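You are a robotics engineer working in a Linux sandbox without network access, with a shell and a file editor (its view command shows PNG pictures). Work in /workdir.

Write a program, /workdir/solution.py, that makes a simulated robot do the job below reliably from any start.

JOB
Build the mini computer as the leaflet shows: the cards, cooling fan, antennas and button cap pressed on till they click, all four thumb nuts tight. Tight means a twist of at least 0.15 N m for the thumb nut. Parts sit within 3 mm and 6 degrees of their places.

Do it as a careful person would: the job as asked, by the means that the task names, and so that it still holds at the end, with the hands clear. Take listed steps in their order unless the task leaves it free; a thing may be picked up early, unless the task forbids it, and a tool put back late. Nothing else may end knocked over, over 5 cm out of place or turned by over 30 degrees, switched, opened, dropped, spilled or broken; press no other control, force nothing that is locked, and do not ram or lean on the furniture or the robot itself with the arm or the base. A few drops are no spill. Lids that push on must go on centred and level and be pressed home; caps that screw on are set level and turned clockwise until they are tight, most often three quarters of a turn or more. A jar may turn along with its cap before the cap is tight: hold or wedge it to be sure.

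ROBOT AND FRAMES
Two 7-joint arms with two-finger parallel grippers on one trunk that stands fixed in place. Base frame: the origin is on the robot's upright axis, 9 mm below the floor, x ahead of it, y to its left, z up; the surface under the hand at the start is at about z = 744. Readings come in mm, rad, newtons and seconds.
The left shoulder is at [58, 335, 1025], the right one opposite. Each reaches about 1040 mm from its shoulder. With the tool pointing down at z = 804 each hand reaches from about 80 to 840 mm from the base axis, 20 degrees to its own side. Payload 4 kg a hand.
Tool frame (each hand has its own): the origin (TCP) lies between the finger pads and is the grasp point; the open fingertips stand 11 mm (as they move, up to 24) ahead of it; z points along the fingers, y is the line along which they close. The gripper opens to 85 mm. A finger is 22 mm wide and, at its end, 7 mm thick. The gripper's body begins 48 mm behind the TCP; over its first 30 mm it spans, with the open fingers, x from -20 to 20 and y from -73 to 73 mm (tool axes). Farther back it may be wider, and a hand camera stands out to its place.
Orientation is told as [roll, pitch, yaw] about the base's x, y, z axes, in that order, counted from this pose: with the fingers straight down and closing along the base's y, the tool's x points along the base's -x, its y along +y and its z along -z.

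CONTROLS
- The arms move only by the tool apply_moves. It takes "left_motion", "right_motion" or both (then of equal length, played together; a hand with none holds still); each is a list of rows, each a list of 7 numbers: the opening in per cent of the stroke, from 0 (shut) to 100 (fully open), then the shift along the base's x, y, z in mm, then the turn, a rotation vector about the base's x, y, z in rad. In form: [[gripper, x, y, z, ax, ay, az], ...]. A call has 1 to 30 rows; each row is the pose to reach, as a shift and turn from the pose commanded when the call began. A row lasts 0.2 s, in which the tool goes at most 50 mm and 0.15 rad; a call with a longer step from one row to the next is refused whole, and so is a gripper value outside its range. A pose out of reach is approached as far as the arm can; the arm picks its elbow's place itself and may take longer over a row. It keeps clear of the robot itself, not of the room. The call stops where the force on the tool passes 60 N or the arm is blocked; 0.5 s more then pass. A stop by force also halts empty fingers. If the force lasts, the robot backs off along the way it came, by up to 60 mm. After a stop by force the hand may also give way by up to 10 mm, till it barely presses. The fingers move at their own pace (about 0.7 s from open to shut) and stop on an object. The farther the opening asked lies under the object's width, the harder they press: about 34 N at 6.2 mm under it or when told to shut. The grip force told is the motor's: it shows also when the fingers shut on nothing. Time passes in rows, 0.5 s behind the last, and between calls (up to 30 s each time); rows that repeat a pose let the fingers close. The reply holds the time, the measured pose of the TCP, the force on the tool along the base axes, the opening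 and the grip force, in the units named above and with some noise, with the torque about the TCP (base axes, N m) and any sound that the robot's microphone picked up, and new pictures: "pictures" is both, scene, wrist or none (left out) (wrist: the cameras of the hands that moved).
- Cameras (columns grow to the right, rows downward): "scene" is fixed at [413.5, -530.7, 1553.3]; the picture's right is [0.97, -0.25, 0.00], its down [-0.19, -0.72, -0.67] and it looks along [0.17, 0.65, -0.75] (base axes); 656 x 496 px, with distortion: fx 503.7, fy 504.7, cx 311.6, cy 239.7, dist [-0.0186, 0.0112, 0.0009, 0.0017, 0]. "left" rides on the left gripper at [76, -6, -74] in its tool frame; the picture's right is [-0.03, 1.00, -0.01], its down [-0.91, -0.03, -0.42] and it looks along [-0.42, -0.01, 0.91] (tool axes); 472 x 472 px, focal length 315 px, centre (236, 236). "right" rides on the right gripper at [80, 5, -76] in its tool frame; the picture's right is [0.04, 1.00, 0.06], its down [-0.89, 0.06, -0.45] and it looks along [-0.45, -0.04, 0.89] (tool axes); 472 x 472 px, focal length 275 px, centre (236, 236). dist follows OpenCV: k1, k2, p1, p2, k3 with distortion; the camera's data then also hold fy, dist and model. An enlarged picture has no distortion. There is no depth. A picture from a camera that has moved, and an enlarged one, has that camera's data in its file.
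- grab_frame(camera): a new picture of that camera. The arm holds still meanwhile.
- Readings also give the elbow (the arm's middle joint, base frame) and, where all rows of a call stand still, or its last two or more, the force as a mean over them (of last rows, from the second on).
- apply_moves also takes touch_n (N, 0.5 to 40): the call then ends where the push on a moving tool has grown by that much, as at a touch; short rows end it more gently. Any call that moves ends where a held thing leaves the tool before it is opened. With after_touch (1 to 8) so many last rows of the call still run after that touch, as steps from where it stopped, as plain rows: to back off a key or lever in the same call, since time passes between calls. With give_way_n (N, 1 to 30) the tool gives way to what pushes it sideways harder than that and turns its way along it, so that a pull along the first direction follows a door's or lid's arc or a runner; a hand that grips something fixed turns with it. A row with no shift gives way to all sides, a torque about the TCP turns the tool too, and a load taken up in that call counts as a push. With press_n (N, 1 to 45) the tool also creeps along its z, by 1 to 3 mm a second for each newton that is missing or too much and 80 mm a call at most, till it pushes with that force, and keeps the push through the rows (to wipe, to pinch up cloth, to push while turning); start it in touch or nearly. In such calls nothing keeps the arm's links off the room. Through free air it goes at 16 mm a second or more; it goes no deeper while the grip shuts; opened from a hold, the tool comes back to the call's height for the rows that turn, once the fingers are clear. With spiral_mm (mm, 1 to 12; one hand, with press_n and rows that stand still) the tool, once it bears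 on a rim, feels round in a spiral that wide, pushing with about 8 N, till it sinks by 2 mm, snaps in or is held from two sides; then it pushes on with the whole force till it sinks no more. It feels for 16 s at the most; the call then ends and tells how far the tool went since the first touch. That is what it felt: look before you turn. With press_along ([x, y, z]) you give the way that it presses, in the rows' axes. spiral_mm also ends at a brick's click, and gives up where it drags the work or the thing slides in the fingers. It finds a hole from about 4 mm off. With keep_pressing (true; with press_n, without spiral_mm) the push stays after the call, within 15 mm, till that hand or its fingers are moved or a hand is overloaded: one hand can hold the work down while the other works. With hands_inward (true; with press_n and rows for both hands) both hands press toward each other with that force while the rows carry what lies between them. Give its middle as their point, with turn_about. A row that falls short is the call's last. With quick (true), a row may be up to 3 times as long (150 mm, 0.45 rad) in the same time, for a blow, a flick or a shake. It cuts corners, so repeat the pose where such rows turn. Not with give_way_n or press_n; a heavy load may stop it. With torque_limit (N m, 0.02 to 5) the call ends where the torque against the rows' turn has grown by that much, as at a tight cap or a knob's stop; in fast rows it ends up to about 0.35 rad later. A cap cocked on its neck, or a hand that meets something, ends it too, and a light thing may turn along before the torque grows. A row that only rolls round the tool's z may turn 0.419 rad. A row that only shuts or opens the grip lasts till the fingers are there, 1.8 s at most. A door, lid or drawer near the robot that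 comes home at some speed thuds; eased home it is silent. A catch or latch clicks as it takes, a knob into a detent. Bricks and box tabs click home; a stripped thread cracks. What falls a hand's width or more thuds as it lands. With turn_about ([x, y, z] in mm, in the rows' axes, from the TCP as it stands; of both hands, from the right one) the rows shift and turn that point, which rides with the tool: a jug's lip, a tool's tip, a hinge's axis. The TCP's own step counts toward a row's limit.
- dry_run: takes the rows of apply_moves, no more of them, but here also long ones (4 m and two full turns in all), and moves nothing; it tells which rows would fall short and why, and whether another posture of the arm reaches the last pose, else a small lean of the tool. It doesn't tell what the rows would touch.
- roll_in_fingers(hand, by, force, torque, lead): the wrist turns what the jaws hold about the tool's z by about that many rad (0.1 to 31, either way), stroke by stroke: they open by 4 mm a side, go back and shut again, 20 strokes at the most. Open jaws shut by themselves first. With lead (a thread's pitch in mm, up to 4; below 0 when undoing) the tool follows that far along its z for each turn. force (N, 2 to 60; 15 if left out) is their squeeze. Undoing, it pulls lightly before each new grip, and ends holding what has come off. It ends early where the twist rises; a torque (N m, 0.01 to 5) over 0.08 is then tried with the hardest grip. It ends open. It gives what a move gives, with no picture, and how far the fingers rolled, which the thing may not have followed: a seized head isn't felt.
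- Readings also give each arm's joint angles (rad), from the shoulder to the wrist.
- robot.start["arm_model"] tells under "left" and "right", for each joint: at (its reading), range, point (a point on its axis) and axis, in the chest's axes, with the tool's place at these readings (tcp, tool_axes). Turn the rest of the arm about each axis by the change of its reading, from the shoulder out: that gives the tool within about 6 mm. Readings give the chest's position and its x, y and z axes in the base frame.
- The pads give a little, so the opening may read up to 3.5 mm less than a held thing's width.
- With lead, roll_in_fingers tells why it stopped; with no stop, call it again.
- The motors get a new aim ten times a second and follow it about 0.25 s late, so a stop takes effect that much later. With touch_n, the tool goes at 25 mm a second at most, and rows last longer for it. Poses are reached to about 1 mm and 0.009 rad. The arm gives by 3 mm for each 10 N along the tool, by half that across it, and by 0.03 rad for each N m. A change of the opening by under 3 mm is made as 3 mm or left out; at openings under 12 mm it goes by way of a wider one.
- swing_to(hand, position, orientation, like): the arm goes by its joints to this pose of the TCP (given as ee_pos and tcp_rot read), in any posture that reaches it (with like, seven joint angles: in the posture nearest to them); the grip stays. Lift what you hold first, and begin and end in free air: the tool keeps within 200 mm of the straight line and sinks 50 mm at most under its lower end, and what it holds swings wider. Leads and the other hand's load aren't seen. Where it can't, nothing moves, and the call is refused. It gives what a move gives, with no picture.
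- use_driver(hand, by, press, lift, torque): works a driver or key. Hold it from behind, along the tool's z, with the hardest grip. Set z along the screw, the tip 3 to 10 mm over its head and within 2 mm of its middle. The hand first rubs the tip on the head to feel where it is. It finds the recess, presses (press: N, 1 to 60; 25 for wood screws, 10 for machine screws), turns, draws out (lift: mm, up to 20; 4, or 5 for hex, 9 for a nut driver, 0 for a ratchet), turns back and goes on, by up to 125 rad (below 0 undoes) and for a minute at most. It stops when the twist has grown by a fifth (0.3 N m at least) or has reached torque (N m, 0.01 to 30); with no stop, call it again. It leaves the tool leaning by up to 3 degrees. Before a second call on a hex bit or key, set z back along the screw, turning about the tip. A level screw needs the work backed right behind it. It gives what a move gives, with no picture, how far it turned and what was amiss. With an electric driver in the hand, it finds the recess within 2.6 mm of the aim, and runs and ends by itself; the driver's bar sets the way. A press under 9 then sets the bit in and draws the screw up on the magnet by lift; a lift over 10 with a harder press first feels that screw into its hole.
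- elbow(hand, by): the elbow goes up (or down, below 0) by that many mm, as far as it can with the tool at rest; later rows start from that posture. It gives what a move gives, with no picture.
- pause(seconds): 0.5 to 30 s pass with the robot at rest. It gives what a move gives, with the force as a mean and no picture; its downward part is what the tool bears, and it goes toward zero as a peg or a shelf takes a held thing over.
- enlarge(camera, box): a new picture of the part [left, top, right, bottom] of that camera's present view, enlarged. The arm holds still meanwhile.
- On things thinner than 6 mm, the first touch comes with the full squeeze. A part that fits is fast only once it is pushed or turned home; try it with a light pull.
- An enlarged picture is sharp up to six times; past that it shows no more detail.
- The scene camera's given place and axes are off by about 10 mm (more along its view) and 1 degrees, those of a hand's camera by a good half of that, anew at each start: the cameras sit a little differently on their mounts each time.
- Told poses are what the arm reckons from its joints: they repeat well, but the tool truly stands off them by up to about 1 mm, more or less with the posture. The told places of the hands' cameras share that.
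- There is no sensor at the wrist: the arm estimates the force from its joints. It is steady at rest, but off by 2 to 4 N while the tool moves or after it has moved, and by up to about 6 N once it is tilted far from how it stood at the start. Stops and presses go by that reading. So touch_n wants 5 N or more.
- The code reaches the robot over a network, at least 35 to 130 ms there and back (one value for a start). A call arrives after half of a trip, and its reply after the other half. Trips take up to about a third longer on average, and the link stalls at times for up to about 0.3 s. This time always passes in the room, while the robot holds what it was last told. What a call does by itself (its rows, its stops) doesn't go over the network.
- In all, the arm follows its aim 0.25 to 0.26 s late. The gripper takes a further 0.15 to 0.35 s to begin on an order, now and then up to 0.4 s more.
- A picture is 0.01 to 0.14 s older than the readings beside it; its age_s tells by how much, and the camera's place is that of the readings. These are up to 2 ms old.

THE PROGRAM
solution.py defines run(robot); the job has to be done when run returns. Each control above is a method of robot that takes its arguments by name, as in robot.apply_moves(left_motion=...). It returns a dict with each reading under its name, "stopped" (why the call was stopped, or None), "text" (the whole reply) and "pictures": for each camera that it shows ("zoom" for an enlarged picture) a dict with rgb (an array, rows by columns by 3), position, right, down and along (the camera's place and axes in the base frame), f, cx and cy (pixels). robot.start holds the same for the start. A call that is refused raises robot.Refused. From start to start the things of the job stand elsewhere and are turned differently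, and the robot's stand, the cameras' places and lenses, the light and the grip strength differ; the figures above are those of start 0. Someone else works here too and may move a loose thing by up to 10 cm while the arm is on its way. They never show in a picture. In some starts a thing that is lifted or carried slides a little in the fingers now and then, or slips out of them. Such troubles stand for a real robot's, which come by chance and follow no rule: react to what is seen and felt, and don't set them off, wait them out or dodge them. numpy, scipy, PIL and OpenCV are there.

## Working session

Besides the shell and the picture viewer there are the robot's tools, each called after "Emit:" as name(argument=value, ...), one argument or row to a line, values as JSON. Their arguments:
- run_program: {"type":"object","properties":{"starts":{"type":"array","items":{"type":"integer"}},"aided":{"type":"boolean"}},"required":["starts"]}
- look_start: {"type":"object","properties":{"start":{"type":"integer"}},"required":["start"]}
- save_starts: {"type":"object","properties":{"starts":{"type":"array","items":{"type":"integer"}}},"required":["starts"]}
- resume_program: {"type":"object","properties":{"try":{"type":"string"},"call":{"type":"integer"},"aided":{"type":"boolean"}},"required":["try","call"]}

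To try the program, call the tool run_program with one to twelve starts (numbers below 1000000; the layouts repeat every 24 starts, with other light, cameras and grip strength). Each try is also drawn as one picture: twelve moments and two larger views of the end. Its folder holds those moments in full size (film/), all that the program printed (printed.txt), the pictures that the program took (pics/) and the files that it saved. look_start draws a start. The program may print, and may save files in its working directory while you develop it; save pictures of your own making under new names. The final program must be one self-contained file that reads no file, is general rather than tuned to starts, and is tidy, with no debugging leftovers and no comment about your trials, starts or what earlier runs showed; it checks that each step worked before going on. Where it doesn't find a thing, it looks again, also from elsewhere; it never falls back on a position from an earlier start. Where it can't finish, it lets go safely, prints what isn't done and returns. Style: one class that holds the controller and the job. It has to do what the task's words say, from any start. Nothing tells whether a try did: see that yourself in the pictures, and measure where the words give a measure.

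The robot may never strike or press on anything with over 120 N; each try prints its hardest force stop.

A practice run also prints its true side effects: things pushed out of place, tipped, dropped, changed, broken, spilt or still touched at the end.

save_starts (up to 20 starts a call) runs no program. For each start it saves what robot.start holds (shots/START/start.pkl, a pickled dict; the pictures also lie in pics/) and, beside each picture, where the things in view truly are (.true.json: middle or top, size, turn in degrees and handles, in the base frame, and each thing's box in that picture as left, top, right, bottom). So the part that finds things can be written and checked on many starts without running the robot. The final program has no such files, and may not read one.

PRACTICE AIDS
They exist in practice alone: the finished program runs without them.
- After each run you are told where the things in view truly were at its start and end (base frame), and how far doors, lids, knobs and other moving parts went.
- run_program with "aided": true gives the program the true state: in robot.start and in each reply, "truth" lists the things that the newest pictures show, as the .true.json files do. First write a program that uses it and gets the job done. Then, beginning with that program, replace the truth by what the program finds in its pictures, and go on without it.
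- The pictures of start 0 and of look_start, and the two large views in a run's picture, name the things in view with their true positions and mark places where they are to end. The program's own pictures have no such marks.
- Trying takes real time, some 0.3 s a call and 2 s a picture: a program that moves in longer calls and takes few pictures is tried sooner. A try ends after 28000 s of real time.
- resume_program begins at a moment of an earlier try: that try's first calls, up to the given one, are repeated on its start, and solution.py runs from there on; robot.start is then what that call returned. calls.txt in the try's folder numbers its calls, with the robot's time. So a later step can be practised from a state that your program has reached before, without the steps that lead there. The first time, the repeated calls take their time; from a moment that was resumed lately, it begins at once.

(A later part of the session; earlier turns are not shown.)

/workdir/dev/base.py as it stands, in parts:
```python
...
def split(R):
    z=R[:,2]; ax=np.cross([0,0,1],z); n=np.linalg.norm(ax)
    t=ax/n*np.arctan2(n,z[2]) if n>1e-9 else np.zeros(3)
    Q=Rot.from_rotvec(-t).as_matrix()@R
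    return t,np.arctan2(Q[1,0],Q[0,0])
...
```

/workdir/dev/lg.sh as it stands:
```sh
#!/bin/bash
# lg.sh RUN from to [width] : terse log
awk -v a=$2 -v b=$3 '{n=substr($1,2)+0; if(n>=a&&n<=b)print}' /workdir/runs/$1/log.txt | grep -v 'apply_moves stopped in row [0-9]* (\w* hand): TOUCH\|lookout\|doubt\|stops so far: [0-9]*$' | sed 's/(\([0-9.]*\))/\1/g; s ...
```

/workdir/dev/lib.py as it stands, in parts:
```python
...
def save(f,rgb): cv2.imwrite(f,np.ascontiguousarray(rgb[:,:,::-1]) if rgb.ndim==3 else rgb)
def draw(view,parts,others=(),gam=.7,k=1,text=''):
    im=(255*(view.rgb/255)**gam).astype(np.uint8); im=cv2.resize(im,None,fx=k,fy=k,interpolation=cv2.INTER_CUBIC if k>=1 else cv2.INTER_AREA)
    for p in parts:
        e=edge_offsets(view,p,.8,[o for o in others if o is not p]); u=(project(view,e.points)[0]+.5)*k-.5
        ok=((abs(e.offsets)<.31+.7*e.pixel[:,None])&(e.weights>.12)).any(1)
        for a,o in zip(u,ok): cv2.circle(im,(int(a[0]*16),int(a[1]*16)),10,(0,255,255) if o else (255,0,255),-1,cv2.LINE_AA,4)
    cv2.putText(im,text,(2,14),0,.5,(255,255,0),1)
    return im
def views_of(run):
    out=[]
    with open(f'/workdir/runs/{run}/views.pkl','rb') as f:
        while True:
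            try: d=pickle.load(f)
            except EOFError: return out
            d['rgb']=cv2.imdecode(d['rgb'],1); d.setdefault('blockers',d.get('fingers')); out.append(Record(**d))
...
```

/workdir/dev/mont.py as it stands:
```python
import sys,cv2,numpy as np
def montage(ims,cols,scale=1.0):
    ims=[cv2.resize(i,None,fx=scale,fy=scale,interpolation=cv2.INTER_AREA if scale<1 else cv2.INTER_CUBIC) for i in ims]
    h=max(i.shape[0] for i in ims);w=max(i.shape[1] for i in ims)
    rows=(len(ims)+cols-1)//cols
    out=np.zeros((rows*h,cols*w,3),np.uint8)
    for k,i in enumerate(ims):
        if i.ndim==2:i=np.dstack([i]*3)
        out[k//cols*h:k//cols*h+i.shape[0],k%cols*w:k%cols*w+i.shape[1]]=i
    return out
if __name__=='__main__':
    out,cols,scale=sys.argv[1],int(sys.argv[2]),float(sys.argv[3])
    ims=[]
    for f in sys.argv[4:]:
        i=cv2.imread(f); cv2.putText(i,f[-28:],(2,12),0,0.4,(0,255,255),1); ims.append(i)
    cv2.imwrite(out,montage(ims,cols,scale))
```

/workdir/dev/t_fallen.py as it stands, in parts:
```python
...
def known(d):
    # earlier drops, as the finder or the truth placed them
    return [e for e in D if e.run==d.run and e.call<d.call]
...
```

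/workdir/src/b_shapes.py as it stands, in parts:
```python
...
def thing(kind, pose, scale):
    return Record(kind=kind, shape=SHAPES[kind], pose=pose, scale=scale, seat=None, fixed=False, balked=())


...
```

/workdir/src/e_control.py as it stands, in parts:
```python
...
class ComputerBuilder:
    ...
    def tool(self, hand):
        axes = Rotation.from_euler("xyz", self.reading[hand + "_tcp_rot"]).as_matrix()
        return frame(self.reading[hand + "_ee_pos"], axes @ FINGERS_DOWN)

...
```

```bash
cd /workdir; sed -i 's/stops so far: \[0-9\]\*\$/stops so far: [0-9]*\\(, the hardest at [0-9]* N\\)\\?$/' dev/lg.sh; dev/lg.sh 025_start1 160 176 200; echo; dev/lg.sh 025_start14 162 176 200; grep "^16[6-9] \|^17[01] " runs/025_start14/trace.txt | sed 's/ q \[.*//' | cut -c1-260
```

```text
[161 v54] hold network card [-0.27  0.    0.25] 0.0 0.67 [-9.56 -2.09 -0.63] 4.72 0.51 w 4.8
[162 v55] work main board [0.05 0.46] 0.06 0.52 0.91 411
[165 v55] touch [0.78 0.94 2.94] [-1, -1.1, 0.2]
[166 v55] apply_moves the right tool went since the first touch: [-0.4, -2.7, 0]
[166 v55] spiral [ 0.28 -2.06  0.14] [2.2, 0, 6.6]
[167 v55] press 22 [ 532.7 -148.8  787. ] [-2.8, -0.7, 20.8]
[168 v55] apply_moves heard: snap
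[168 v55] press 35 [ 532.6 -149.   785.8] [-2.9, -1.2, 34.8]
[169 v55] apply_moves stops so far: 1, the hardest at 60 N | stopped in row 3 (right hand): the force on the tool passed its limit at 60 N (the readings are from after the stop); the commanded pose is
[171 v55] ===== storage card
[171 v55] plan right 2 0.11 [ 703.77 -401.77  737.3 ] -3.09 [0. 0. 0.] 4.52
[175 v57] look storage card [1.65 0.43 0.07] 0.0 0.54 0.94 0.12 0.94 0.94

[163 v52] hold network card [-0.26 -0.   -0.06] 0.0 0.83 [-1.49  0.31 -0.02] -1.25 0.83 w 4.9
[164 v53] work main board [1.34 1.31] -0.15 0.42 0.94 444
[167 v53] touch [0.35 0.46 0.9 ] [-0.5, -1.8, 3.9]
[168 v53] press 22 [618.1 177.9 789.3] [-0.1, -1.8, 20.6]
[169 v53] apply_moves heard: snap
[169 v53] press 35 [619.3 178.9 788.6] [-1.7, -2.9, 34.7]
[170 v53] apply_moves stops so far: 1, the hardest at 61 N | stopped in row 3 (right hand): the force on the tool passed its limit at 61 N (the readings are from after the stop); the commanded pose is
[171 v53] apply_moves stops so far: 1, the hardest at 61 N | stopped in row 2 (right hand): the held thing left the tool; the commanded pose is now the measured one
[172 v53] ===== storage card
[172 v53] plan left 2 1.94 [ 715.95 -187.24  737.18] -2.99 [ 0.09 -0.59  0.  ] 4.64
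166 apply_moves right {'right_motion': 4, 'touch_n': 7} t 353.2 [615.2, 175.1, 798.4] [0.002, 0.15, -2.595] F [-0.2, -0.5, 1.0] T [-0.03, 0.01, 0.01] w 4.9 70.8
167 apply_moves right {'right_motion': 7, 'touch_n': 7} t 355.2 [615.5, 175.6, 789.7] [0.0, 0.152, -2.587] F [-0.5, -1.8, 3.9] T [0.06, 0.1, 0.05] w 4.9 70.2
168 apply_moves right {'right_motion': 7, 'press_n': 22, 'press_along': [0, 0, -1], 'give_way_n': 2} t 357.2 [618.1, 177.9, 789.3] [-0.002, 0.168, -2.588] F [-0.1, -1.8, 20.6] T [0.02, 0.21, 0.06] w 4.9 70.6
169 apply_moves right {'right_motion': 7, 'press_n': 35, 'press_along': [0, 0, -1], 'give_way_n': 2} t 359.3 [619.3, 178.9, 788.6] [0.0, 0.166, -2.59] F [-1.7, -2.9, 34.7] T [-0.21, 0.28, 0.04] w 4.9 70.5
170 apply_moves right {'right_motion': 7, 'press_n': 3, 'press_along': [0, 0, -1], 'give_way_n': 1.5} t 360.4 [614.0, 175.0, 773.9] [0.003, 0.14, -2.59] F [-1.1, 1.1, 3.6] T [-0.37, 0.02, 0.08] w 8.0 56.1
171 apply_moves right {'right_motion': 2} t 361.4 [619.2, 179.4, 787.8] [0.002, 0.162, -2.59] F [-0.5, -0.3, 2.4] T [0.04, 0.19, -0.05] w 9.1 0.0
```

```bash
cd /workdir; dev/lg.sh 025_start6 194 345 150 | grep -v "=====\|^.\{0,14\}hold\|apply_moves the" | head -120
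```

```text
[196 v60] DROP network card [ 660.3 -120.6  822.8]
[198 v60] TROUBLE dropped
[206 v63] network card [([646, -119, 730], 85, 0.56, 0.75), ([646, -119, 729], 86, 0.56, 0.75), ([752, -227, 774], 6, 0.16, 0.28)]
[212 v66] network card [([647, -118, 731], 91, 0.63, 0.87), ([647, -118, 731], 91, 0.63, 0.87), ([647, -118, 731], 91, 0.63, 0.87), ([647, -118, 731],
[212 v66] grasps 98
[212 v66] plan right 0 3.71 [ 632.19 -122.1   731.46] -2.9 [-0.01 -0.    0.  ] 42.92
[216 v68] look network card [-0.02  0.36 -0.07] 91.65 0.65 0.86 91.65 0.86 0.47
[221 v68] apply_moves stopped in row 2 (right hand): the held thing left the tool; the commanded pose is now the measured one
[221 v68] gripped 0.0 42.92 35.3 [1.08 1.2  5.77]
[222 v68] TROUBLE the fingers missed the network card
[223 v68] grasps 98
[223 v68] plan right 0 5.74 [ 632.17 -121.71  731.52] -2.9 [-0.01 -0.    0.  ] 42.92
[227 v70] look network card [  5.9  -13.58   0.07] 87.62 0.46 0.83 87.62 0.83 0.57
[230 v70] TROUBLE the fingers met something beside the network card
[231 v70] grasps 50
[231 v70] plan right 0 3.26 [ 638.08 -135.34  730.52] 1.81 [ 0.01 -0.04  0.  ] 29.26
[235 v72] look network card [ 0.76  0.19 -0.63] 92.3 0.59 0.83 92.3 0.83 0.24
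[240 v72] gripped 30.4 29.26 43.9 [0.34 0.79 0.51]
[242 v73] aside [390.76 -70.76 730.27] [-0.71  0.71  0.  ] -2.36 [ 0.01 -0.01  0.  ]
[248 v74] grasps 139
[248 v74] plan left 0 3.2 [390.76 -70.76 730.27] 2.36 [0. 0. 0.] 42.92
[253 v76] look network card [ 1.85 -0.73  0.07] 92.63 0.59 0.73 92.63 0.73 0.34
[258 v76] gripped 42.8 42.92 43.8 [0.51 0.11 0.82]
[260 v77] hand over [452.   -24.   877.93] [9.624081905293412, 43.07775149953383]
[267 v80] look network card [-3.51  3.82 -1.58] 39.07 0.62 0.64 39.07 0.64 0.21
[272 v80] gripped 5.3 4.68 40.9 [ 0.47 -0.47 -0.31]
[280 v83] work main board [1.46 0.57] 0.29 0.26 0.43 445
[280 v83] work main board [5.17 1.18] 0.25 0.56 0.93 441
[283 v83] touch [0.75 0.97 0.67] [1.8, -0.7, 0.4]
[284 v83] press 22 [694.1  14.9 787.2] [0.9, -2.1, 20.6]
[285 v83] press 35 [695.7  16.  786.7] [-0.8, -2.7, 34.6]
[286 v83] apply_moves stops so far: 1 | stopped in row 7 (right hand): the arm was blocked; the commanded pose is now the measured one
[286 v83] press 45 [697.   15.8 786.4] [0.6, -0.7, 1.2]
[287 v83] apply_moves stops so far: 2 | stopped in row 7 (right hand): the arm was blocked; the commanded pose is now the measured one
[287 v83] press 45 [705.1  20.5 785.6] [-1.2, -1.3, 2.8]
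[288 v83] spiral [14.25  8.87 -2.33] [2, -1.4, 5.8]
[289 v83] press 22 [706.1  23.9 784.3] [0.4, -0.8, 18.4]
[290 v83] press 35 [708.5  25.1 783.4] [-1.6, -3.5, 34.6]
[291 v83] apply_moves stops so far: 3 | stopped in row 7 (right hand): the arm was blocked; the commanded pose is now the measured one
[291 v83] press 45 [710.7  25.7 783.1] [0.7, -4.3, 1.5]
[292 v83] apply_moves stops so far: 4 | stopped in row 7 (right hand): the arm was blocked; the commanded pose is now the measured one
[292 v83] press 45 [721.5  32.2 782. ] [-1.6, 0.2, 3.6]
[292 v83] TROUBLE the network card doesn't go into its seat
[296 v85] work main board [ 2.02 -0.21] -0.61 0.02 0.09 442
[296 v85] work main board [-0.62 15.63] 0.72 0.17 0.26 453
[306 v88] work main board [ 2.21 -0.62] 0.63 0.03 0.07 1347
[306 v88] work main board [-0.64 15.23] 1.05 0.13 0.26 1360
[306 v88] work main board [37.12 21.87] 0.85 0.47 0.88 1358
[306 v88] TROUBLE the computer isn't where it was
[306 v88] aside [380.   -60.   727.93] [0. 0. 1.] -2.36 [0. 0. 0.]
[313 v89] plan left 2 0.44 [380.   -60.   727.93] 0.79 [-0.11  0.11  0.  ] 4.68
[319 v91] look network card [ 3.47  1.26 -7.81] 0.0 0.63 0.73 1.51 0.79 0.73
[324 v91] gripped 4.8 4.68 41.0 [ 0.01 -0.25 -0.29]
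[329 v94] work main board [0.13 0.11] -0.01 0.52 0.96 354
[332 v94] touch [-0.42  0.14 -2.81] [-1.1, 0.5, 0.7]
[333 v94] press 22 [730.6  33.3 783.9] [-2.5, 0.4, 20.7]
[334 v94] press 35 [733.4  32.1 783. ] [-4, 2.2, 35]
[335 v94] apply_moves stops so far: 5, the hardest at 60 N | stopped in row 3 (left hand): the force on the tool passed its limit at 60 N (the reading
[335 v94] press 45 [735.1  31.5 779.5] [-2.3, 1.4, 2]
[336 v94] apply_moves stops so far: 6, the hardest at 60 N | stopped in row 7 (left hand): the arm was blocked (hand on something outside); the comman
[336 v94] press 45 [743.6  28.5 778.8] [-2.4, 2.2, 2.6]
[337 v94] spiral [18.28 -9.36 -9.01] [1.1, 1.8, 7]
[338 v94] press 22 [746.2  24.5 778.7] [-0.9, 2.2, 21]
[339 v94] press 35 [747.8  23.7 778.6] [-3, 2.6, 33.7]
[340 v94] apply_moves stops so far: 7, the hardest at 60 N | stopped in row 7 (left hand): the arm was blocked (hand on something outside); the comman
[340 v94] press 45 [749.9  23.  778.6] [-2, 1.1, 2.2]
[341 v94] apply_moves stops so far: 8, the hardest at 60 N | stopped in row 7 (left hand): the arm was blocked (hand on something outside); the comman
[341 v94] press 45 [758.9  19.4 778.3] [-3.4, 1.5, 2.8]
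[341 v94] TROUBLE the network card doesn't go into its seat
```

```bash
cd /workdir/dev; cat show.py; python3 show.py 025_start6 66,79,81,82,83,90,91,93 4 0.8
```

```text
from lib import *
V=views_of(sys.argv[1]);n=[int(a) for a in sys.argv[2].split(',')]
save('/workdir/view/a.png',montage([draw(V[i],[thing(*t) for t in getattr(V[i],'marks',[])],text=str(i)) for i in n],int(sys.argv[3]) if len(sys.argv)>3 else 4,float(sys.argv[4]) if len(sys.argv)>4 else 1))
```

View /workdir/view/a.png

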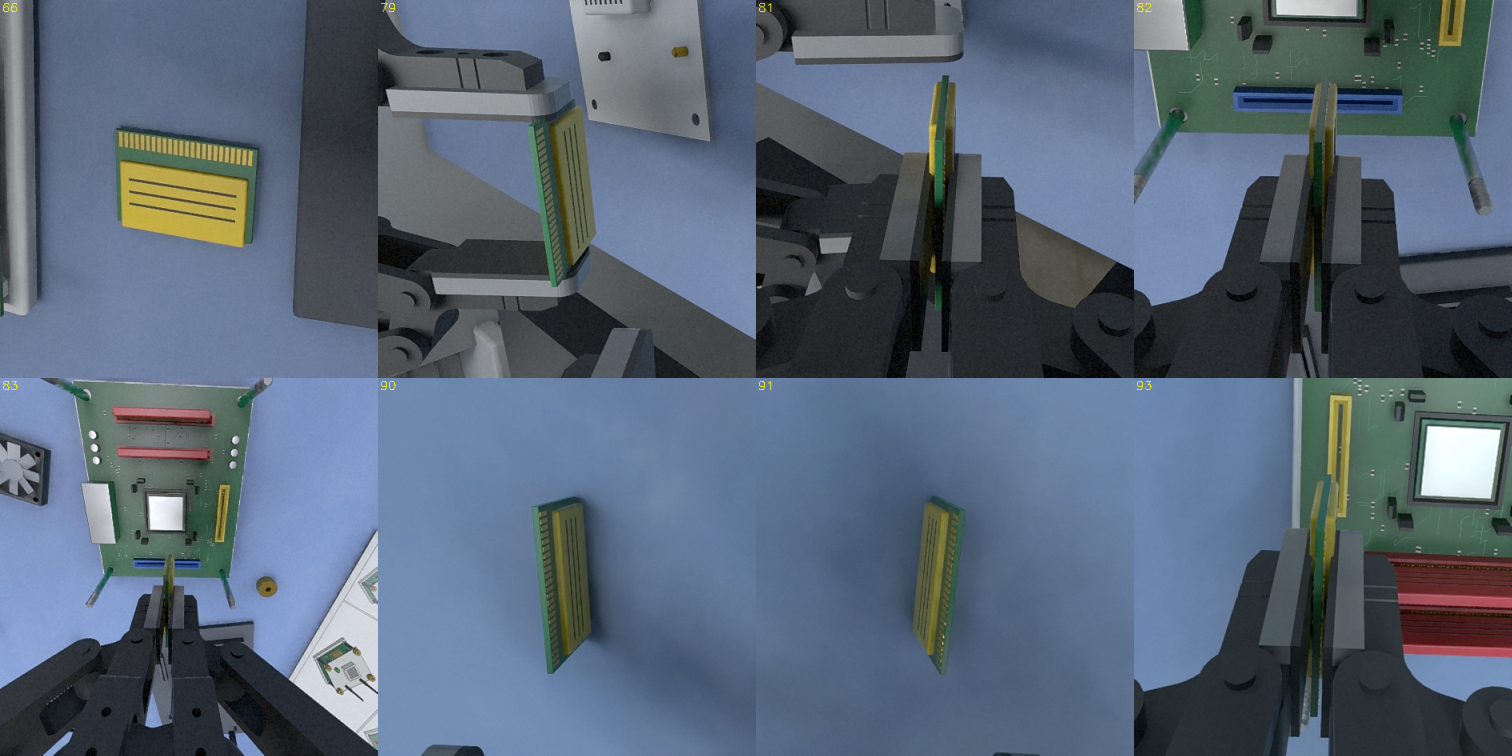

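```bash
cd /workdir; sed -n 1,135p src/b_shapes.py
```

```text
# ---------------------------------------------------------------- models of the things

# A paint is the mix of log(red, green, blue) that is larger inside an outline than outside.
PAINTS = {"white": (1, 0, 0), "dark": (-.3, -.4, -.3), "red": (1, -1, 0), "blue": (0, -1, 1),
          "yellow": (.8, .2, -1), "green": (-.25, 1, -.75), "cloth": (-1.5, .5, 1), "steel": (.5, .3, .2),
          "brass": (1, 0, -.8)}
MIXES = np.array(list(PAINTS.values()), np.float32)
STEEL = list(PAINTS).index("steel")  # mirrors the room, so it may be lighter or darker


def block(paint, x, y, length, width, z0, z1, fillet=0.0, form="box"):
    """One piece of a model.  Without height it is a marking; without paint it is only an obstacle."""
    return Record(paint=paint, centre=np.array([x, y, (z0 + z1) / 2]), fillet=fillet, form=form,
                  half=np.array([length, width, z1 - z0]) / 2)


def rod(paint, x, y, diameter, z0, z1, fillet=0.0, form="rod"):
    return block(paint, x, y, diameter, diameter, z0, z1, fillet, form)


POSTS = [(74 * i, 59 * j) for i, j in SIGNS]
STUDS = [(-35, 56), (35, 56)]
STEM = (40, -30)
SOCKET = -12
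TRAY_HEIGHT = 8
TRAY_HOLDERS = [(-104, 25, 8.3, 76), (-67, 25, 8.3, 76), (-30, 25, 8.3, 68), (-68, -52.5, 52, 8.3), (64, -50, 22, 22)]


def card(paint, length):
    return [block("green", 0, 0, 1.6, length, 0, 30), block(paint, 0, 0, 4.8, length - 4.1, 9, 31.2, 0.4),
            block("brass", 0, 0, 1.7, length - 3, 0.4, 3.1)]


def posts():
    return [piece for x, y in POSTS for piece in (
        rod(None, x, y, 11, 12, 17), rod("steel", x, y, 5.7, 17, 79, form="shaft"), rod("steel", x, y, 3.9, 81.2, 81.2))]


MODELS = {
    "base plate": [block("white", 0, 0, 172, 142, 0, 12.5, 3.5)] + posts(),
    "posts": posts(),
    "main board": [block(None, 0, 0, 164, 134, 0, 1.8), block("green", 0, 0, 164, 134, 1.8, 1.8),
                   block("red", 37, 0, 8.3, 76, 1.8, 8.4), block("red", 61, 0, 8.3, 76, 1.8, 8.4),
                   block("blue", -64, 0, 8.3, 68, 1.8, 8.4), block("yellow", SOCKET, -51, 52, 8.3, 1.8, 8.4),
                   block("dark", SOCKET, 0, 41, 41, 1.8, 5.3), block("steel", SOCKET, 56, 51.5, 21.5, 1.8, 20)]
    + [rod("green", x, y, 7.4, 1.8, 1.8, form="hole") for x, y in POSTS]
    + [block(None, 39, y, 23.5, 5.5, 1.8, 10) for y in (-56, 56)]
    + [block("dark", SOCKET + 27.2 * i, 21 * j, 3.4, 6, 1.8, 13.2) for i, j in SIGNS]
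    + [block("dark", SOCKET + 21 * i, 27.2 * j, 6, 3.4, 1.8, 13.2) for i, j in SIGNS],
    "top plate": [block(None, 0, 0, 172, 142, 0, 3), block("white", 0, 0, 172, 142, 3, 3),
                  block(None, SOCKET, 0, 50, 54, 3, 19), rod("dark", *STEM, 5.7, 3, 9.1)]
    + [rod("white", x, y, 7.2, 3, 3, form="hole") for x, y in POSTS]
    + [rod("yellow", x, y, 5.6, 3, 11) for x, y in STUDS]
    + [block("dark", SOCKET, 5.7 * (k - 3.5), 39.9, 2.26, 19.1, 19.1) for k in range(8)],
    "processor": [block("green", 0, 0, 34, 34, 0, 2), block(None, 0, 0, 31.4, 31.4, 2, 5),
                  block("steel", 0, 0, 29.8, 29.8, 5, 5)],
    "memory stick": card("red", 68),
    "storage card": card("blue", 60),
    "network card": card("yellow", 44),
    "heat sink": [block("yellow", 0, 0, 50, 50, 0, 20)] + [rod(None, 20 * i, 20 * j, 3.4, 20, 26) for i, j in SIGNS],
    "cooling fan": [block("dark", 0, 0, 49.8, 49.8, 0, 12)]
    + [rod("dark", 20 * i, 20 * j, 4.65, 12.1, 12.1) for i, j in SIGNS],
    "spacer": [rod("dark", 0, 0, 14, 0, 46)] + [rod("dark", 0, 0, 7, z, z) for z in (-0.1, 46.1)],
    "thumb nut": [rod("yellow", 0, 0, 22.15, 0, 11.9)] + [rod("dark", 0, 0, 6.6, z, z) for z in (-0.1, 12)],
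    "antenna": [rod("dark", 0, 0, 12.1, 0, 27, 0.4), rod("dark", 0, 0, 9, 32, 50, form="shaft"),
                rod("dark", 0, 0, 8.3, 50, 68, form="shaft"), rod("dark", 0, 0, 7.65, 68, 80.3, 2.2)],
    "button cap": [rod("green", 0, 0, 17.9, 0, 11.8, 0.6), rod("dark", 0, 0, 6.6, -0.1, -0.1)],
    "tray": [block("dark", 0, 0, 260, 154, 0, TRAY_HEIGHT, 1)]
    + [block(None, *holder, TRAY_HEIGHT, 15.5) for holder in TRAY_HOLDERS]
    + [rod(None, x, y, 4.5, TRAY_HEIGHT, 16) for x, y in product((20, 63, 107), (5, 50))],
    "leaflet": [block("white", 143, 0, 286, 400, 0, 0), block(None, 146, 0, 300, 414, -100, 0)],
    "table": [block("cloth", 0, 0, 800, 1200, 0, 0)],
    "surroundings": [block("cloth", 0, 0, 300, 300, 0, 0)],
    "parked hand": [rod(None, 0, 0, 230, -25, 420)],
    "walls": [block(None, 600, 0, 400, 3000, 0, 1500), block(None, 0, 800, 3000, 400, 0, 1500)],
}

# How many turns about its upright axis leave a thing looking the same; those not named are round.
FOLDS = {"base plate": 2, "main board": 1, "top plate": 1, "processor": 4, "memory stick": 2, "storage card": 2,
         "network card": 2, "heat sink": 4, "cooling fan": 4, "tray": 2}
STOCK = {"main board": 1, "top plate": 1, "base plate": 1, "tray": 1, "heat sink": 1, "cooling fan": 1,
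         "memory stick": 2, "storage card": 1, "network card": 1, "processor": 1, "spacer": 4, "antenna": 2,
         "thumb nut": 4, "button cap": 1}
CARDS = ("memory stick", "storage card", "network card")
PLATES = ("base plate", "main board", "top plate")
ON_TRAY = (*CARDS, "processor")
ENDS_ALIKE = ("spacer", "thumb nut", "cooling fan", "heat sink")


def rim(piece, step):
    """Points round a piece's level outline, inside its fillet, with their outward normals."""
    hx, hy = piece.half[:2] - piece.fillet
    if piece.form != "box":
        angles = np.linspace(0, 2 * PI, max(12, int(2 * PI * hx / step)), endpoint=False)
        out = np.c_[np.cos(angles), np.sin(angles), 0 * angles]
        return zip(hx * out, -out if piece.form == "hole" else out)
    return [(sign * depth * out + t * along, sign * out)
            for out, along, depth, span in ((X, Y, hx, hy), (Y, X, hy, hx)) for sign in (1, -1)
            for t in spread(span, step)]


def spread(half, step):
    count = max(1, round(2 * half / step))
    return half * ((2 * np.arange(count) + 1) / count - 1)


def build(pieces):
    """Samples a model's edges: place, direction, the two faces that meet there, fillet, paint, piece."""
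    solids = [p for p in pieces if p.half[2] > 0]
    low = np.min([p.centre - p.half for p in pieces], 0)
    high = np.max([p.centre + p.half for p in pieces], 0)
    step = 0.8 + max(norm(p.half) for p in pieces) / 35
    rows = []
    for piece in (p for p in pieces if p.paint):
        hx, hy, hz = piece.half - piece.fillet
        edges = []
        if piece.half[2] == 0:
            edges += [(p, np.cross(Z, out), -Z if piece.centre[2] < 0 else Z, out, 1) for p, out in rim(piece, step)]
        elif piece.form != "shaft":
            no_foot = piece.paint in ("white", "steel") or piece.centre[2] - piece.half[2] > 10
            edges += [(p + hz * up, np.cross(Z, out), up, out, 0)
                      for up in ([Z] if no_foot else [Z, -Z]) for p, out in rim(piece, step)]
        if piece.half[2] > 1.6 and piece.form == "box":
            edges += [((i * hx, j * hy, z), Z, i * X, j * Y, 0) for i, j in SIGNS for z in spread(hz, step)]
        elif piece.half[2] > 1.6:
            edges += [(z * Z, sign * Z, 0 * Z, 0 * Z, 2) for sign in (1, -1) for z in spread(hz, step)]
        owner = next((k for k, solid in enumerate(solids) if solid is piece), -1)
        rows += [(*(piece.centre + p), *along, *a, *b, sort, piece.half[0] if sort == 2 else piece.fillet,
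                  list(PAINTS).index(piece.paint), owner,
                  [q is piece for q in pieces].index(True))  #DEV
                 for p, along, a, b, sort in edges]
    return Record(edges=np.array(rows), low=low, high=high, **solids_of(solids))
```

```bash
cd /workdir; cat src/c_vision.py; sed -n 135,219p src/b_shapes.py
```

```text
# ---------------------------------------------------------------- fitting models to pictures

def project(view, points):
    """Array columns and rows of points in a picture, and their depths."""
    local = (points - view.pose[:3, 3]) @ view.pose[:3, :3]
    depth = np.maximum(local[..., 2], 1.0)
    return local[..., :2] * (view.f / depth)[..., None] + view.centre - 0.5, depth


def in_picture(view, pixels, margin=3):
    return ((pixels > margin) & (pixels < np.array(view.rgb.shape[1::-1]) - 1 - margin)).all(-1)


def crossings(part, points, eye):
    """For each point and each piece of the part: does the piece lie between the point and the eye?"""
    back = inv(part.pose)
    local = at(back, points) / part.scale
    ray = (at(back, eye) / part.scale - local + 1e-9)[:, None]
    start, half = local[:, None] - part.shape.centres, part.shape.halves
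    a, b = (-half - start) / ray, (half - start) / ray
    enter, leave = np.maximum(np.minimum(a, b).max(2), 0), np.minimum(np.maximum(a, b).min(2), 1)
    nearest = np.clip(-dot(start[..., :2], ray[..., :2]) / dot(ray[..., :2], ray[..., :2]), enter, leave)
    beside = norm(start[..., :2] + nearest[..., None] * ray[..., :2], axis=2) > half[:, 0]
    return (enter < leave) & ~(beside & part.shape.rounds)


def hidden(view, points, others):
    eye = view.pose[:3, 3]
    covered = np.zeros(len(points), bool)
    rays = unit(points - eye)
    for other in others:
        near = norm(np.cross(rays, middle(other) - eye), axis=1) < radius(other)
        if near.any():
            covered[near] |= crossings(other, points[near], eye).any(1)
    return covered


def outline(view, part, others=(), margin=3):
    """The part's edges that the picture should show: places, directions, outward normals, paints."""
    edges, axes, eye = part.shape.edges, part.pose[:3, :3].T, view.pose[:3, 3]
    points = spot(part, edges[:, :3])
    along, a, b, sort = edges[:, 3:6] @ axes, edges[:, 6:9] @ axes, edges[:, 9:12] @ axes, edges[:, 12]
    sight = unit(eye - points)
    out = unit(np.cross(along, sight))
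    out[dot(out, np.where(sort[:, None] == 1, b, a + b)) < 0] *= -1
    points = points + out * edges[:, 13:14] * part.scale
    seen = np.select([sort == 0, sort == 1], [dot(a, sight) * dot(b, sight) < 0, dot(a, sight) > 0.25], True)
    seen &= (abs(dot(along, sight)) < 0.97) & in_picture(view, project(view, points)[0], margin)
    index = np.flatnonzero(seen)
    beside = points[index] + 0.3 * (out[index] + sight[index])
    own = crossings(part, beside, eye) & (np.arange(len(part.shape.centres)) != edges[index, 15:16])
    index = index[~own.any(1) & ~hidden(view, beside + sight[index], others)]
    return Record(points=points[index], along=along[index], out=out[index], paint=edges[index, 14].astype(int),
                  index=index,  #DEV
                  pixel=project(view, points[index])[1] / view.f)


def blocked(view):
    """A coarse mask of where the fingers, and what they hold, are in the way."""
    if "mask" not in view.cache:
        rows, columns = np.mgrid[2:view.rgb.shape[0]:4, 2:view.rgb.shape[1]:4]
        rays = np.c_[(np.c_[columns.ravel(), rows.ravel()] - view.centre) / view.f, np.ones(rows.size)]
        view.cache["mask"] = hidden(view, at(view.pose, 500 * rays), view.blockers).reshape(rows.shape)
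    return view.cache["mask"]


def slopes(view, paint, shrink):
    """Directions in which a paint fades, in the picture shrunk by a factor; weak ones are shorter than 1."""
    if (paint, shrink) not in view.cache:
        rows, columns = (side // shrink for side in view.rgb.shape[:2])
        small, mask = (cv2.resize(image.astype(np.float32), (columns, rows), interpolation=cv2.INTER_AREA)
                       for image in (view.rgb[:rows * shrink, :columns * shrink], blocked(view)))
        level = np.log(cv2.GaussianBlur(small, (0, 0), 0.8) + 10) @ MIXES[paint]
        slope = 1e-6 - np.dstack([cv2.Sobel(level, -1, 1, 0), cv2.Sobel(level, -1, 0, 1)]) / 8
        slope *= (mask < 0.3)[..., None] / (norm(slope, axis=2, keepdims=True) + 0.04)
        view.cache[paint, shrink] = np.pad(slope, ((1, 1), (1, 1), (0, 0)))
    return view.cache[paint, shrink]


def likeness(views, part, shifts, step, others=()):
    """How well the part's outline matches the pictures at each of the shifts, from 0 to 1."""
    total, count, most = np.zeros(len(shifts)), np.zeros(len(shifts)), 16
    for view in views:
        pixel, depth = project(view, middle(part))
        slack = abs(shifts).max() + radius(part)
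        if depth < 40 or not in_picture(view, pixel, -slack * view.f / depth):
            continue
        edge = outline(view, part, others, margin=-np.inf)
        shrink = int(np.clip(round(step * view.f / depth), 1, 24))
        keep = np.arange(0, len(edge.points), 1 + len(edge.points) // 160)
        most = max(most, len(keep))
        for paint in np.unique(edge.paint[keep]):
            some = keep[edge.paint[keep] == paint]
            points, field = edge.points[some], slopes(view, paint, shrink)
            normals = unit((edge.out[some] @ view.pose[:3, :3])[:, :2]).astype(np.float32)
            local = ((points - view.pose[:3, 3]) @ view.pose[:3, :3]).astype(np.float32).T[:, :, None] \
                + (shifts @ view.pose[:3, :3]).astype(np.float32).T[:, None]
            zoom = float(view.f / shrink) / np.maximum(local[2], 1)
            column, row = (np.clip(local[k] * zoom + float(view.centre[k] / shrink + 1), 0, field.shape[1 - k] - 1)
                           .astype(np.int32) for k in (0, 1))
            slope = field.reshape(-1, 2).take(row * field.shape[1] + column, axis=0)
            match = slope[..., 0] * normals[:, :1] + slope[..., 1] * normals[:, 1:]
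            total += (match ** 2 if paint == STEEL else np.maximum(match, 0) ** 2).sum(0)
            count += (match != 0).sum(0)
    return total / np.maximum(count, 0.7 * most)


def matches(views, part, reach, step, swing=0.0, others=(), axes=np.eye(3), count=1):
    """The best separate matches among shifts along the first two axes and turns about the third."""
    shifts = np.array(list(product(steps(reach, step), repeat=2))) @ axes[:2]
    poses = [moved(part.pose, twist=angle * axes[2], about=middle(part))
             for angle in steps(swing, 1.5 * step / radius(part))]
    scores = np.array([likeness(views, posed(part, pose), shifts, step, others) for pose in poses])
    found = []
    for _ in range(count):
        angle, shift = np.unravel_index(scores.argmax(), scores.shape)
        found.append(posed(part, moved(poses[angle], shifts[shift]), score=scores.max()))
        scores[:, norm(shifts - shifts[shift], axis=1) < 5 * step] = 0
    return found


def search(views, part, reach, step, swing=0.0, others=(), axes=np.eye(3)):
    """The best match near the part's pose, narrowed down to about a millimetre."""
    while True:
        part = matches(views, part, reach, step, swing, others, axes)[0]
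        if step < 1.6:
            return part
        reach, step, swing = 1.3 * step, step / 2.5, min(swing, 2 * step / radius(part))


def edge_offsets(view, part, reach, others):
    """Adds to the outline where the picture has edges near it (mm outward) and how much each looks the part."""
    edge = outline(view, part, [*view.blockers, *others], margin=6)
    if not len(edge.points):
        edge.offsets = edge.weights = np.zeros((0, 4))
        return edge
    pitch = np.maximum(0.8 * edge.pixel, reach / 16)[:, None]
    across = (pitch * np.arange(-19, 20))[:, :, None, None] * edge.out[:, None, None]
    along = (pitch * np.arange(-2, 3) * 1.2)[:, None, :, None] * edge.along[:, None, None]
    pixels = project(view, edge.points[:, None, None] + across + along)[0].reshape(len(pitch), -1, 2)
    colours = cv2.remap(view.rgb, pixels.astype(np.float32), None, cv2.INTER_LINEAR, borderMode=cv2.BORDER_REPLICATE)
    colours = colours.reshape(len(pitch), 39, 5, 3).mean(2)
    slope = norm(colours[:, 2:] - colours[:, :-2], axis=2)
    before, here, after = slope[:, :-2], slope[:, 1:-1], slope[:, 2:]
    logs = np.log(colours + 10)
    fall = logs[:, :-4] - logs[:, 4:]
    contrast = np.where(edge.paint[:, None] == STEEL, abs(fall).mean(2), dot(fall, MIXES[edge.paint][:, None]))
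    offsets = pitch * (np.arange(-17, 18) + 0.5 * (after - before) / np.maximum(2 * here - before - after, 1e-6))
    peak = (here >= before) & (here > after) & (here > 3) & (abs(offsets) < np.maximum(reach, 3 * pitch))
    weights = peak * np.clip((contrast - 0.04) / (abs(contrast) + 0.15), 0, 1)
    best = np.argsort(-weights, axis=1)[:, :4]
    edge.weights = np.take_along_axis(weights, best, 1)
    edge.offsets = np.where(edge.weights > 0, np.take_along_axis(offsets, best, 1), 1e3)
    return edge


def joined(edges):
    return Record(**{key: np.concatenate([vars(edge)[key] for edge in edges]) for key in vars(edges[0])})


def solve(edge, jacobian, reach, freedom, so_far):
    """The change of parameters that lays the outline on the picture's edges; freedom is their prior spread."""
    noise = 0.08 + 0.35 * edge.pixel
    prior = 1 / np.maximum(freedom, 1e-7) ** 2
    change = np.zeros(len(freedom))
    for width in reach * 0.6 * 0.72 ** np.arange(9):
        misses = edge.offsets - (jacobian @ change)[:, None]
        belief = edge.weights * np.exp(-0.5 * (misses / np.maximum(width, 1.5 * noise)[:, None]) ** 2)
        belief /= belief.sum(1, keepdims=True) + 0.1
        trust = 0.15 / noise ** 2
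        normal = (jacobian.T * (trust * belief.sum(1))) @ jacobian + np.diag(prior)
        pull = jacobian.T @ (trust * dot(belief, misses)) - prior * (so_far + change)
        change += np.linalg.solve(normal, pull)
    misses = edge.offsets - (jacobian @ change)[:, None]
    edge.found = ((abs(misses) < 0.15 + 2 * noise[:, None]) & (edge.weights > 0.12)).any(1)
    edge.miss = np.take_along_axis(misses, abs(misses).argmin(1)[:, None], 1)[:, 0]  #DEV
    edge.normal = normal  #DEV
    return change


def fit(views, part, freedom, reach=3.0, others=(), axes=np.eye(3)):
    """Refines a part's pose.  freedom: how far it may shift along and turn about the axes.

    The result's quality is the share of its outline that the pictures confirm."""
    freedom, so_far = np.asarray(freedom, float), np.zeros(6)
    for width in (reach, max(reach / 2.5, 1.0), 0.8):
        edge = joined([edge_offsets(view, part, width, others) for view in views])
        lever = np.cross(edge.points - middle(part), edge.out)
        change = solve(edge, np.c_[edge.out @ axes.T, lever @ axes.T], width, freedom, so_far)
        so_far += change
        part = posed(part, moved(part.pose, change[:3] @ axes, change[3:] @ axes, middle(part)))
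    part.quality = edge.found.sum() / max(len(edge.found), 14)
    part.edge = edge  #DEV
    return part


def at_best_depth(views, part, depths, others=()):
    """The part, shifted toward the first picture's camera by the distance at which all pictures agree best."""
    shifts = np.outer(depths, unit(views[0].pose[:3, 3] - middle(part)))
    scores = likeness(views, part, shifts, depths[1] - depths[0], others)
    return posed(part, moved(part.pose, shifts[scores.argmax()]), score=scores.max())


def merit(part):
    return part.score * part.quality


def measure(views, part, others):
    """A part's pose from close pictures taken from two sides.  It is held to stand level unless it plainly doesn't."""
    swing = 0.08 * (part.kind in FOLDS or slant(part) > 0.3)
    starts = [search(views, part, 6, 1.5, swing, others),
              at_best_depth(views, search(views[:1], part, 9, 1.5, swing, others), steps(12, 1.0), others)]
    free = fit(views, max(starts, key=lambda start: start.score), (3, 3, 3, .06, .06, swing), 2.5, others)
    level = posed(free, moved(free.pose, twist=turn_between(free.pose[:3, 2], Z), about=middle(free)))
    level = fit(views, level, (3, 3, 3, 0, 0, swing), 1.5, others)
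    measure.info = (slant(free) * 57.3, free.quality, level.quality)  #DEV
    return level if slant(free) < 0.2 and level.quality > free.quality - 0.08 else free


def sighting(view, part):
    """A plate as one picture shows it, whatever the error of the camera's mount."""
    if not in_picture(view, project(view, middle(part))[0], 20):
        return posed(part, part.pose, score=0.0, quality=0.0)
    return fit([view], search([view], part, 30, 5, 0.1), (8, 8, 30, .02, .02, .05), 7)


def fit_freely(views, part, step, tilt, others=()):
    """Fits a part that may lie at any slant up to tilt, starting from a pose that is right to about a step."""
    slants = [moved(part.pose, twist=(a, b, 0), about=middle(part)) for a, b in product(steps(tilt, 0.25), repeat=2)]
    part = max((matches(views, posed(part, pose), step, step / 2, step / radius(part), others)[0] for pose in slants),
               key=lambda found: found.score * (1 - 0.1 * norm(turn_of(found.pose @ inv(part.pose)))))
    for reach in (step, step / 2):
        part = fit(views, part, (3, 3, 4, .15, .15, .1), reach, others)
    shown, whole = (sum(len(outline(view, part, hiding).points) for view in views) for hiding in (others, ()))
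    part.score = likeness(views, part, np.zeros((1, 3)), 1.0, others)[0] * min(1, 2 * shown / (whole + 1))
    return part


def doubt(view, part, others, points):
    """How uncertain, in mm, a fit to this picture would leave the level position of points on the part."""
    edge = outline(view, part, [*view.blockers, *others], margin=8)
    rows = np.c_[edge.out[:, :2], np.cross(edge.points - middle(part), edge.out)[:, 2]] / edge.pixel[:, None]
    covariance = inv(rows.T @ rows + np.diag([0.01, 0.01, 100]))
    levers = [np.c_[np.eye(2), np.cross(Z, point - middle(part))[:2]] for point in points]
    return max(np.trace(lever @ covariance @ lever.T) for lever in levers) ** 0.5


def adjust(views, parts, corrections):
    """Finds the errors of the cameras' mounts, the level that the parts lie on, their poses and their common scale."""
    sightings = []
    for view, (number, part) in product(views, enumerate(parts)):
        seen = sighting(view, part)
        if seen.quality > 0.55:
            edge = edge_offsets(view, seen, 0.8, ())
            edge.offsets += dot(edge.points - view.pose[:3, 3], edge.out)[:, None]
            sightings.append((view, number, edge, at(inv(seen.pose), edge.points) / seen.scale,
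                              edge.out @ view.pose[:3, :3]))
    if not sightings:
        return 0.0
    freedom = np.array([6, 6, 8, .012, .012, .012] * 2 + [20, 0.05] + [30, 30, 0.1] * len(parts))
    for reach in (40, 15, 5, 3):
        edges, rows = [], []
        for view, number, edge, model, sides in sightings:
            camera, part = view.told @ corrections[view.hand], parts[number]
            local, out = at(inv(camera), spot(part, model)), sides @ camera[:3, :3].T
            lever = spot(part, model) - part.pose[:3, 3]
            edges.append(Record(offsets=edge.offsets - dot(local, sides)[:, None], weights=edge.weights,
                                pixel=edge.pixel + 0.6))
            rows.append(np.zeros((len(model), len(freedom))))
            first = 6 * list(corrections).index(view.hand)
            rows[-1][:, first:first + 6] = -np.c_[sides, np.cross(local, sides)]
            rows[-1][:, 12:14] = np.c_[out[:, 2], dot(lever, out)]
            rows[-1][:, 14 + 3 * number:17 + 3 * number] = np.c_[out[:, :2], np.cross(lever, out)[:, 2]]
        so_far = np.zeros(len(freedom))
        so_far[:12] = np.ravel([(c[:3, 3], turn_of(c)) for c in corrections.values()])
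        edge = joined(edges)
        change = solve(edge, np.concatenate(rows), reach, freedom, so_far)
        for hand, error in zip(corrections, change[:12].reshape(2, 6)):
            corrections[hand] = corrections[hand] @ frame(error[:3], turn(error[3:]))
        for part, (x, y, yaw) in zip(parts, change[14:].reshape(-1, 3)):
            part.pose, part.scale = moved(part.pose, (x, y, change[12]), yaw * Z), part.scale * (1 + change[13])
    for view in views:
        view.pose = view.told @ corrections[view.hand]
    adjust.info = (len(sightings), np.median(abs(edge.miss)))  #DEV
    return edge.found.mean()


def solids_of(pieces):
    return dict(centres=np.array([p.centre for p in pieces]).reshape(-1, 3),
                halves=np.array([p.half for p in pieces]).reshape(-1, 3),
                rounds=np.array([p.form != "box" for p in pieces], bool))


SHAPES = {kind: build(pieces) for kind, pieces in MODELS.items()}


def thing(kind, pose, scale):
    return Record(kind=kind, shape=SHAPES[kind], pose=pose, scale=scale, seat=None, fixed=False, balked=())


def posed(part, pose, **more):
    return Record(**{**vars(part), "pose": pose, **more})


def spot(part, point):
    """Where a point of a part's model is in the base frame."""
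    return at(part.pose, np.asarray(point, float) * part.scale)


def middle(part):
    return spot(part, (part.shape.low + part.shape.high) / 2)


def radius(part):
    return part.scale * norm(part.shape.high - part.shape.low) / 2


def corners(part):
    return spot(part, list(product(*zip(part.shape.low, part.shape.high))))


def top(part):
    return corners(part)[:, 2].max()


def tiles(area, size):
    """The middles of squares of about that size that cover an area."""
    return spot(area, list(product(*(spread(half, size) for half in area.shape.high[:2]), [0])))


def crown(shape):
    """The height of a model on its upright axis."""
    return (shape.centres + shape.halves)[(abs(shape.centres) < shape.halves)[:, :2].all(1), 2].max()


def apart(part, same):
    """How far apart two poses of a part are, at its farthest corner."""
    return norm(corners(part) - corners(same), axis=1).max()


def slant(part):
    return np.arccos(np.clip(part.pose[2, 2], -1, 1))


def righted(part):
    """The part's pose, told with its upper end as its top if both ends look alike."""
    flipped = part.kind in ENDS_ALIKE and slant(part) > PI / 2
    return moved(part.pose, twist=flipped * PI * part.pose[:3, 0], about=middle(part))


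def is_width(opening, width):
    """Whether fingers that have shut to this opening can be holding a thing of that width."""
    return max(width - 4, width / 2.5) < opening < width + 3.5


def tip_ahead(opening):
    """How far the fingertips stand ahead of the TCP."""
    return 24.4 - 0.00236 * (opening - 10) ** 2


def fingers(tool, opening):
    """The two fingers as a thing that hides what is behind it."""
    tip, side = tip_ahead(opening), opening / 2
    pieces = [piece for sign in (1, -1) for piece in (
        block(None, 0, sign * (side + 4), 23.5, 8.6, tip - 38, tip + .7),
        block(None, 0, sign * (side + 11), 17, 8, tip - 42, tip - 5),
        block(None, 0, sign * (side + 16), 32, 39, tip - 58, tip - 37),
        block(None, 0, sign * 40, 42, 80, -100, tip - 50))]
    shape = Record(low=np.array([-21, -80, -100]), high=np.array([21, 80, 25]), **solids_of(pieces))
    return Record(kind="fingers", shape=shape, pose=tool, scale=1.0)
```

```bash
cd /workdir/dev; cat > known.py <<'P'
# known.py RUN kind views cols scale : draws what the program believed (pose stored with the NEXT view)
from lib import *
V=views_of(sys.argv[1]);kind=sys.argv[2];ims=[]
for i in map(int,sys.argv[3].split(',')):
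    v=V[i];n=V[min(i+1,len(V)-1)]
    P=[thing(*t) for t in n.things if t[0].startswith(kind)]+[thing(k,v.tool@h,s) for k,h,s in (n.held if n.hand==v.hand and v.held and n.held else v.held)]
    if not P and n.held: P=[thing(k,n.tool@h,s) for k,h,s in n.held if 0]
    ims.append(draw(v,P,text=str(i)))
save('/workdir/view/a.png',montage(ims,int(sys.argv[4]),float(sys.argv[5])))
P
python3 known.py 025_start6 net 66,68,70,71 4 0.8
```

```text
(no output)
```

View /workdir/view/a.png

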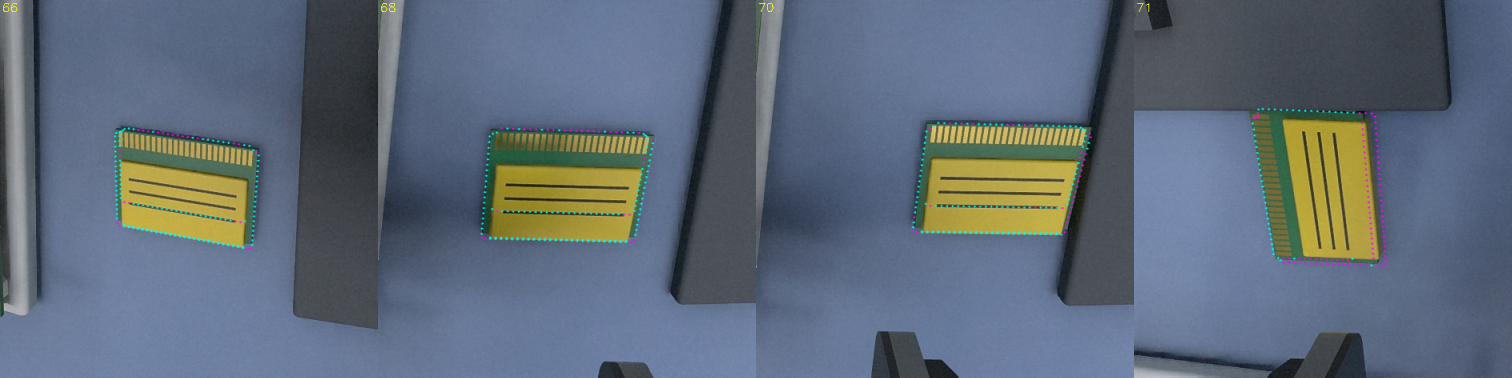

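```bash
cd /workdir; grep -n "TROUBLE\|DROP\|GIVE" runs/025_start8/log.txt | cut -c1-80 | awk -F'] ' '{if($2!=l)print; l=$2}' | head -14; dev/lg.sh 025_start8 125 190 170 | grep -v "=====\|apply_moves the" | head -32
```

```text
24:[87 v30] DROP main board [841.5 303.9 784.8]
25:[90 v31] TROUBLE the main board has slipped out
46:[141 v47] DROP processor [ 678.7 -224.9  860.2]
48:[143 v47] TROUBLE dropped
87:[239 v73] TROUBLE no hand gets the processor to its seat
315:[725 v193] GIVE UP processor
370:[797 v208] TROUBLE the network card doesn't go into its seat
811:[1158 v312] TROUBLE there is no room for both hands at the thumb nut
834:[1159 v312] GIVE UP thumb nut
846:[1168 v314] DROP button cap [ 533.7 -126.8  784.1]
849:[1171 v315] TROUBLE the button cap has slipped out
983:[1283 v339] TROUBLE the antenna doesn't go into its seat
1041:[1324 v344] TROUBLE the antenna isn't where it was
1109:[1388 v361] TROUBLE the antenna doesn't go into its seat
[128 v44] seated main board [ 0.06 -0.43 -0.23] 0.0 0.62 0.95 0.14 0.95 0.95
[128 v44] plan right 2 0.17 [ 687.95 -296.29  746.19] 3.13 [-0.   -0.15  0.  ] 31.51
[133 v46] look processor [ 0.52  0.33 -0.12] 0.0 0.49 0.72 1.2 0.73 0.72
[138 v46] gripped 31.7 31.51 73.6 [0.52 0.68 0.83]
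[140 v47] hold processor [-0.3   0.   -0.47] -0.0 0.78 [ 0.   -0.24 -0.55] -0.97 0.85 w 31.7
[141 v47] DROP processor [ 678.7 -224.9  860.2]
[142 v47] apply_moves heard: thud
[143 v47] TROUBLE dropped
[151 v50] processor [([595, -215, 733], 177, 0.46, 1.0), ([595, -215, 737], 2, 0.38, 0.69), ([671, -179, 756], 36, 0.26, 0.35), ([771, -156, 759], 40, 0.21, 0.37)]
[158 v53] processor [([595, -214, 734], 178, 0.56, 0.86), ([595, -214, 734], 178, 0.56, 0.85), ([595, -214, 734], 178, 0.56, 0.85), ([595, -214, 734], 178, 0.56, 0.85)]
[158 v53] grasps 92
[158 v53] plan right 0 3.12 [ 595.11 -214.55  736.47] -1.66 [-0.   -0.01  0.  ] 31.51
[162 v55] look processor [-0.22 -0.41 -0.27] 178.47 0.59 0.94 178.47 0.94 0.18
[167 v55] gripped 31.7 31.51 73.9 [ 0.33 -0.13 -0.18]
[169 v56] hold processor [ 0.41  0.   -0.85] -0.0 0.81 [ 2.88 -2.4  -0.32] -1.8 0.76 w 31.7
[169 v56] aside [440.  -0. 736.] [-0.  0. -1.] -2.62 [-0.02  0.03  0.  ]
[172 v57] hold processor [-0.53 -0.   -0.21] -0.0 0.89 [ 0.92 -1.5  -0.12] -1.1 0.93 w 31.2
[175 v57] grasps 141
[175 v57] plan right 0 3.14 [440.  -0. 736.] -2.62 [0. 0. 0.] 31.51
[179 v59] look processor [0.78 0.47 0.43] 177.85 0.58 0.89 177.85 0.89 0.66
[184 v59] gripped 31.2 31.51 73.3 [-0.02  0.05  0.4 ]
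[186 v60] hold processor [-0.04 -0.   -1.02] 0.0 0.88 [ 2.6  -2.4  -0.39] -1.72 0.96 w 31.2
[186 v60] aside [440.  -0. 736.] [-0.  0. -1.] -2.62 [0. 0. 0.]
[188 v61] hold processor [-0.32 -0.   -0.16] 0.0 0.88 [ 2.22 -2.4   0.11] -1.71 0.93 w 31.2
```

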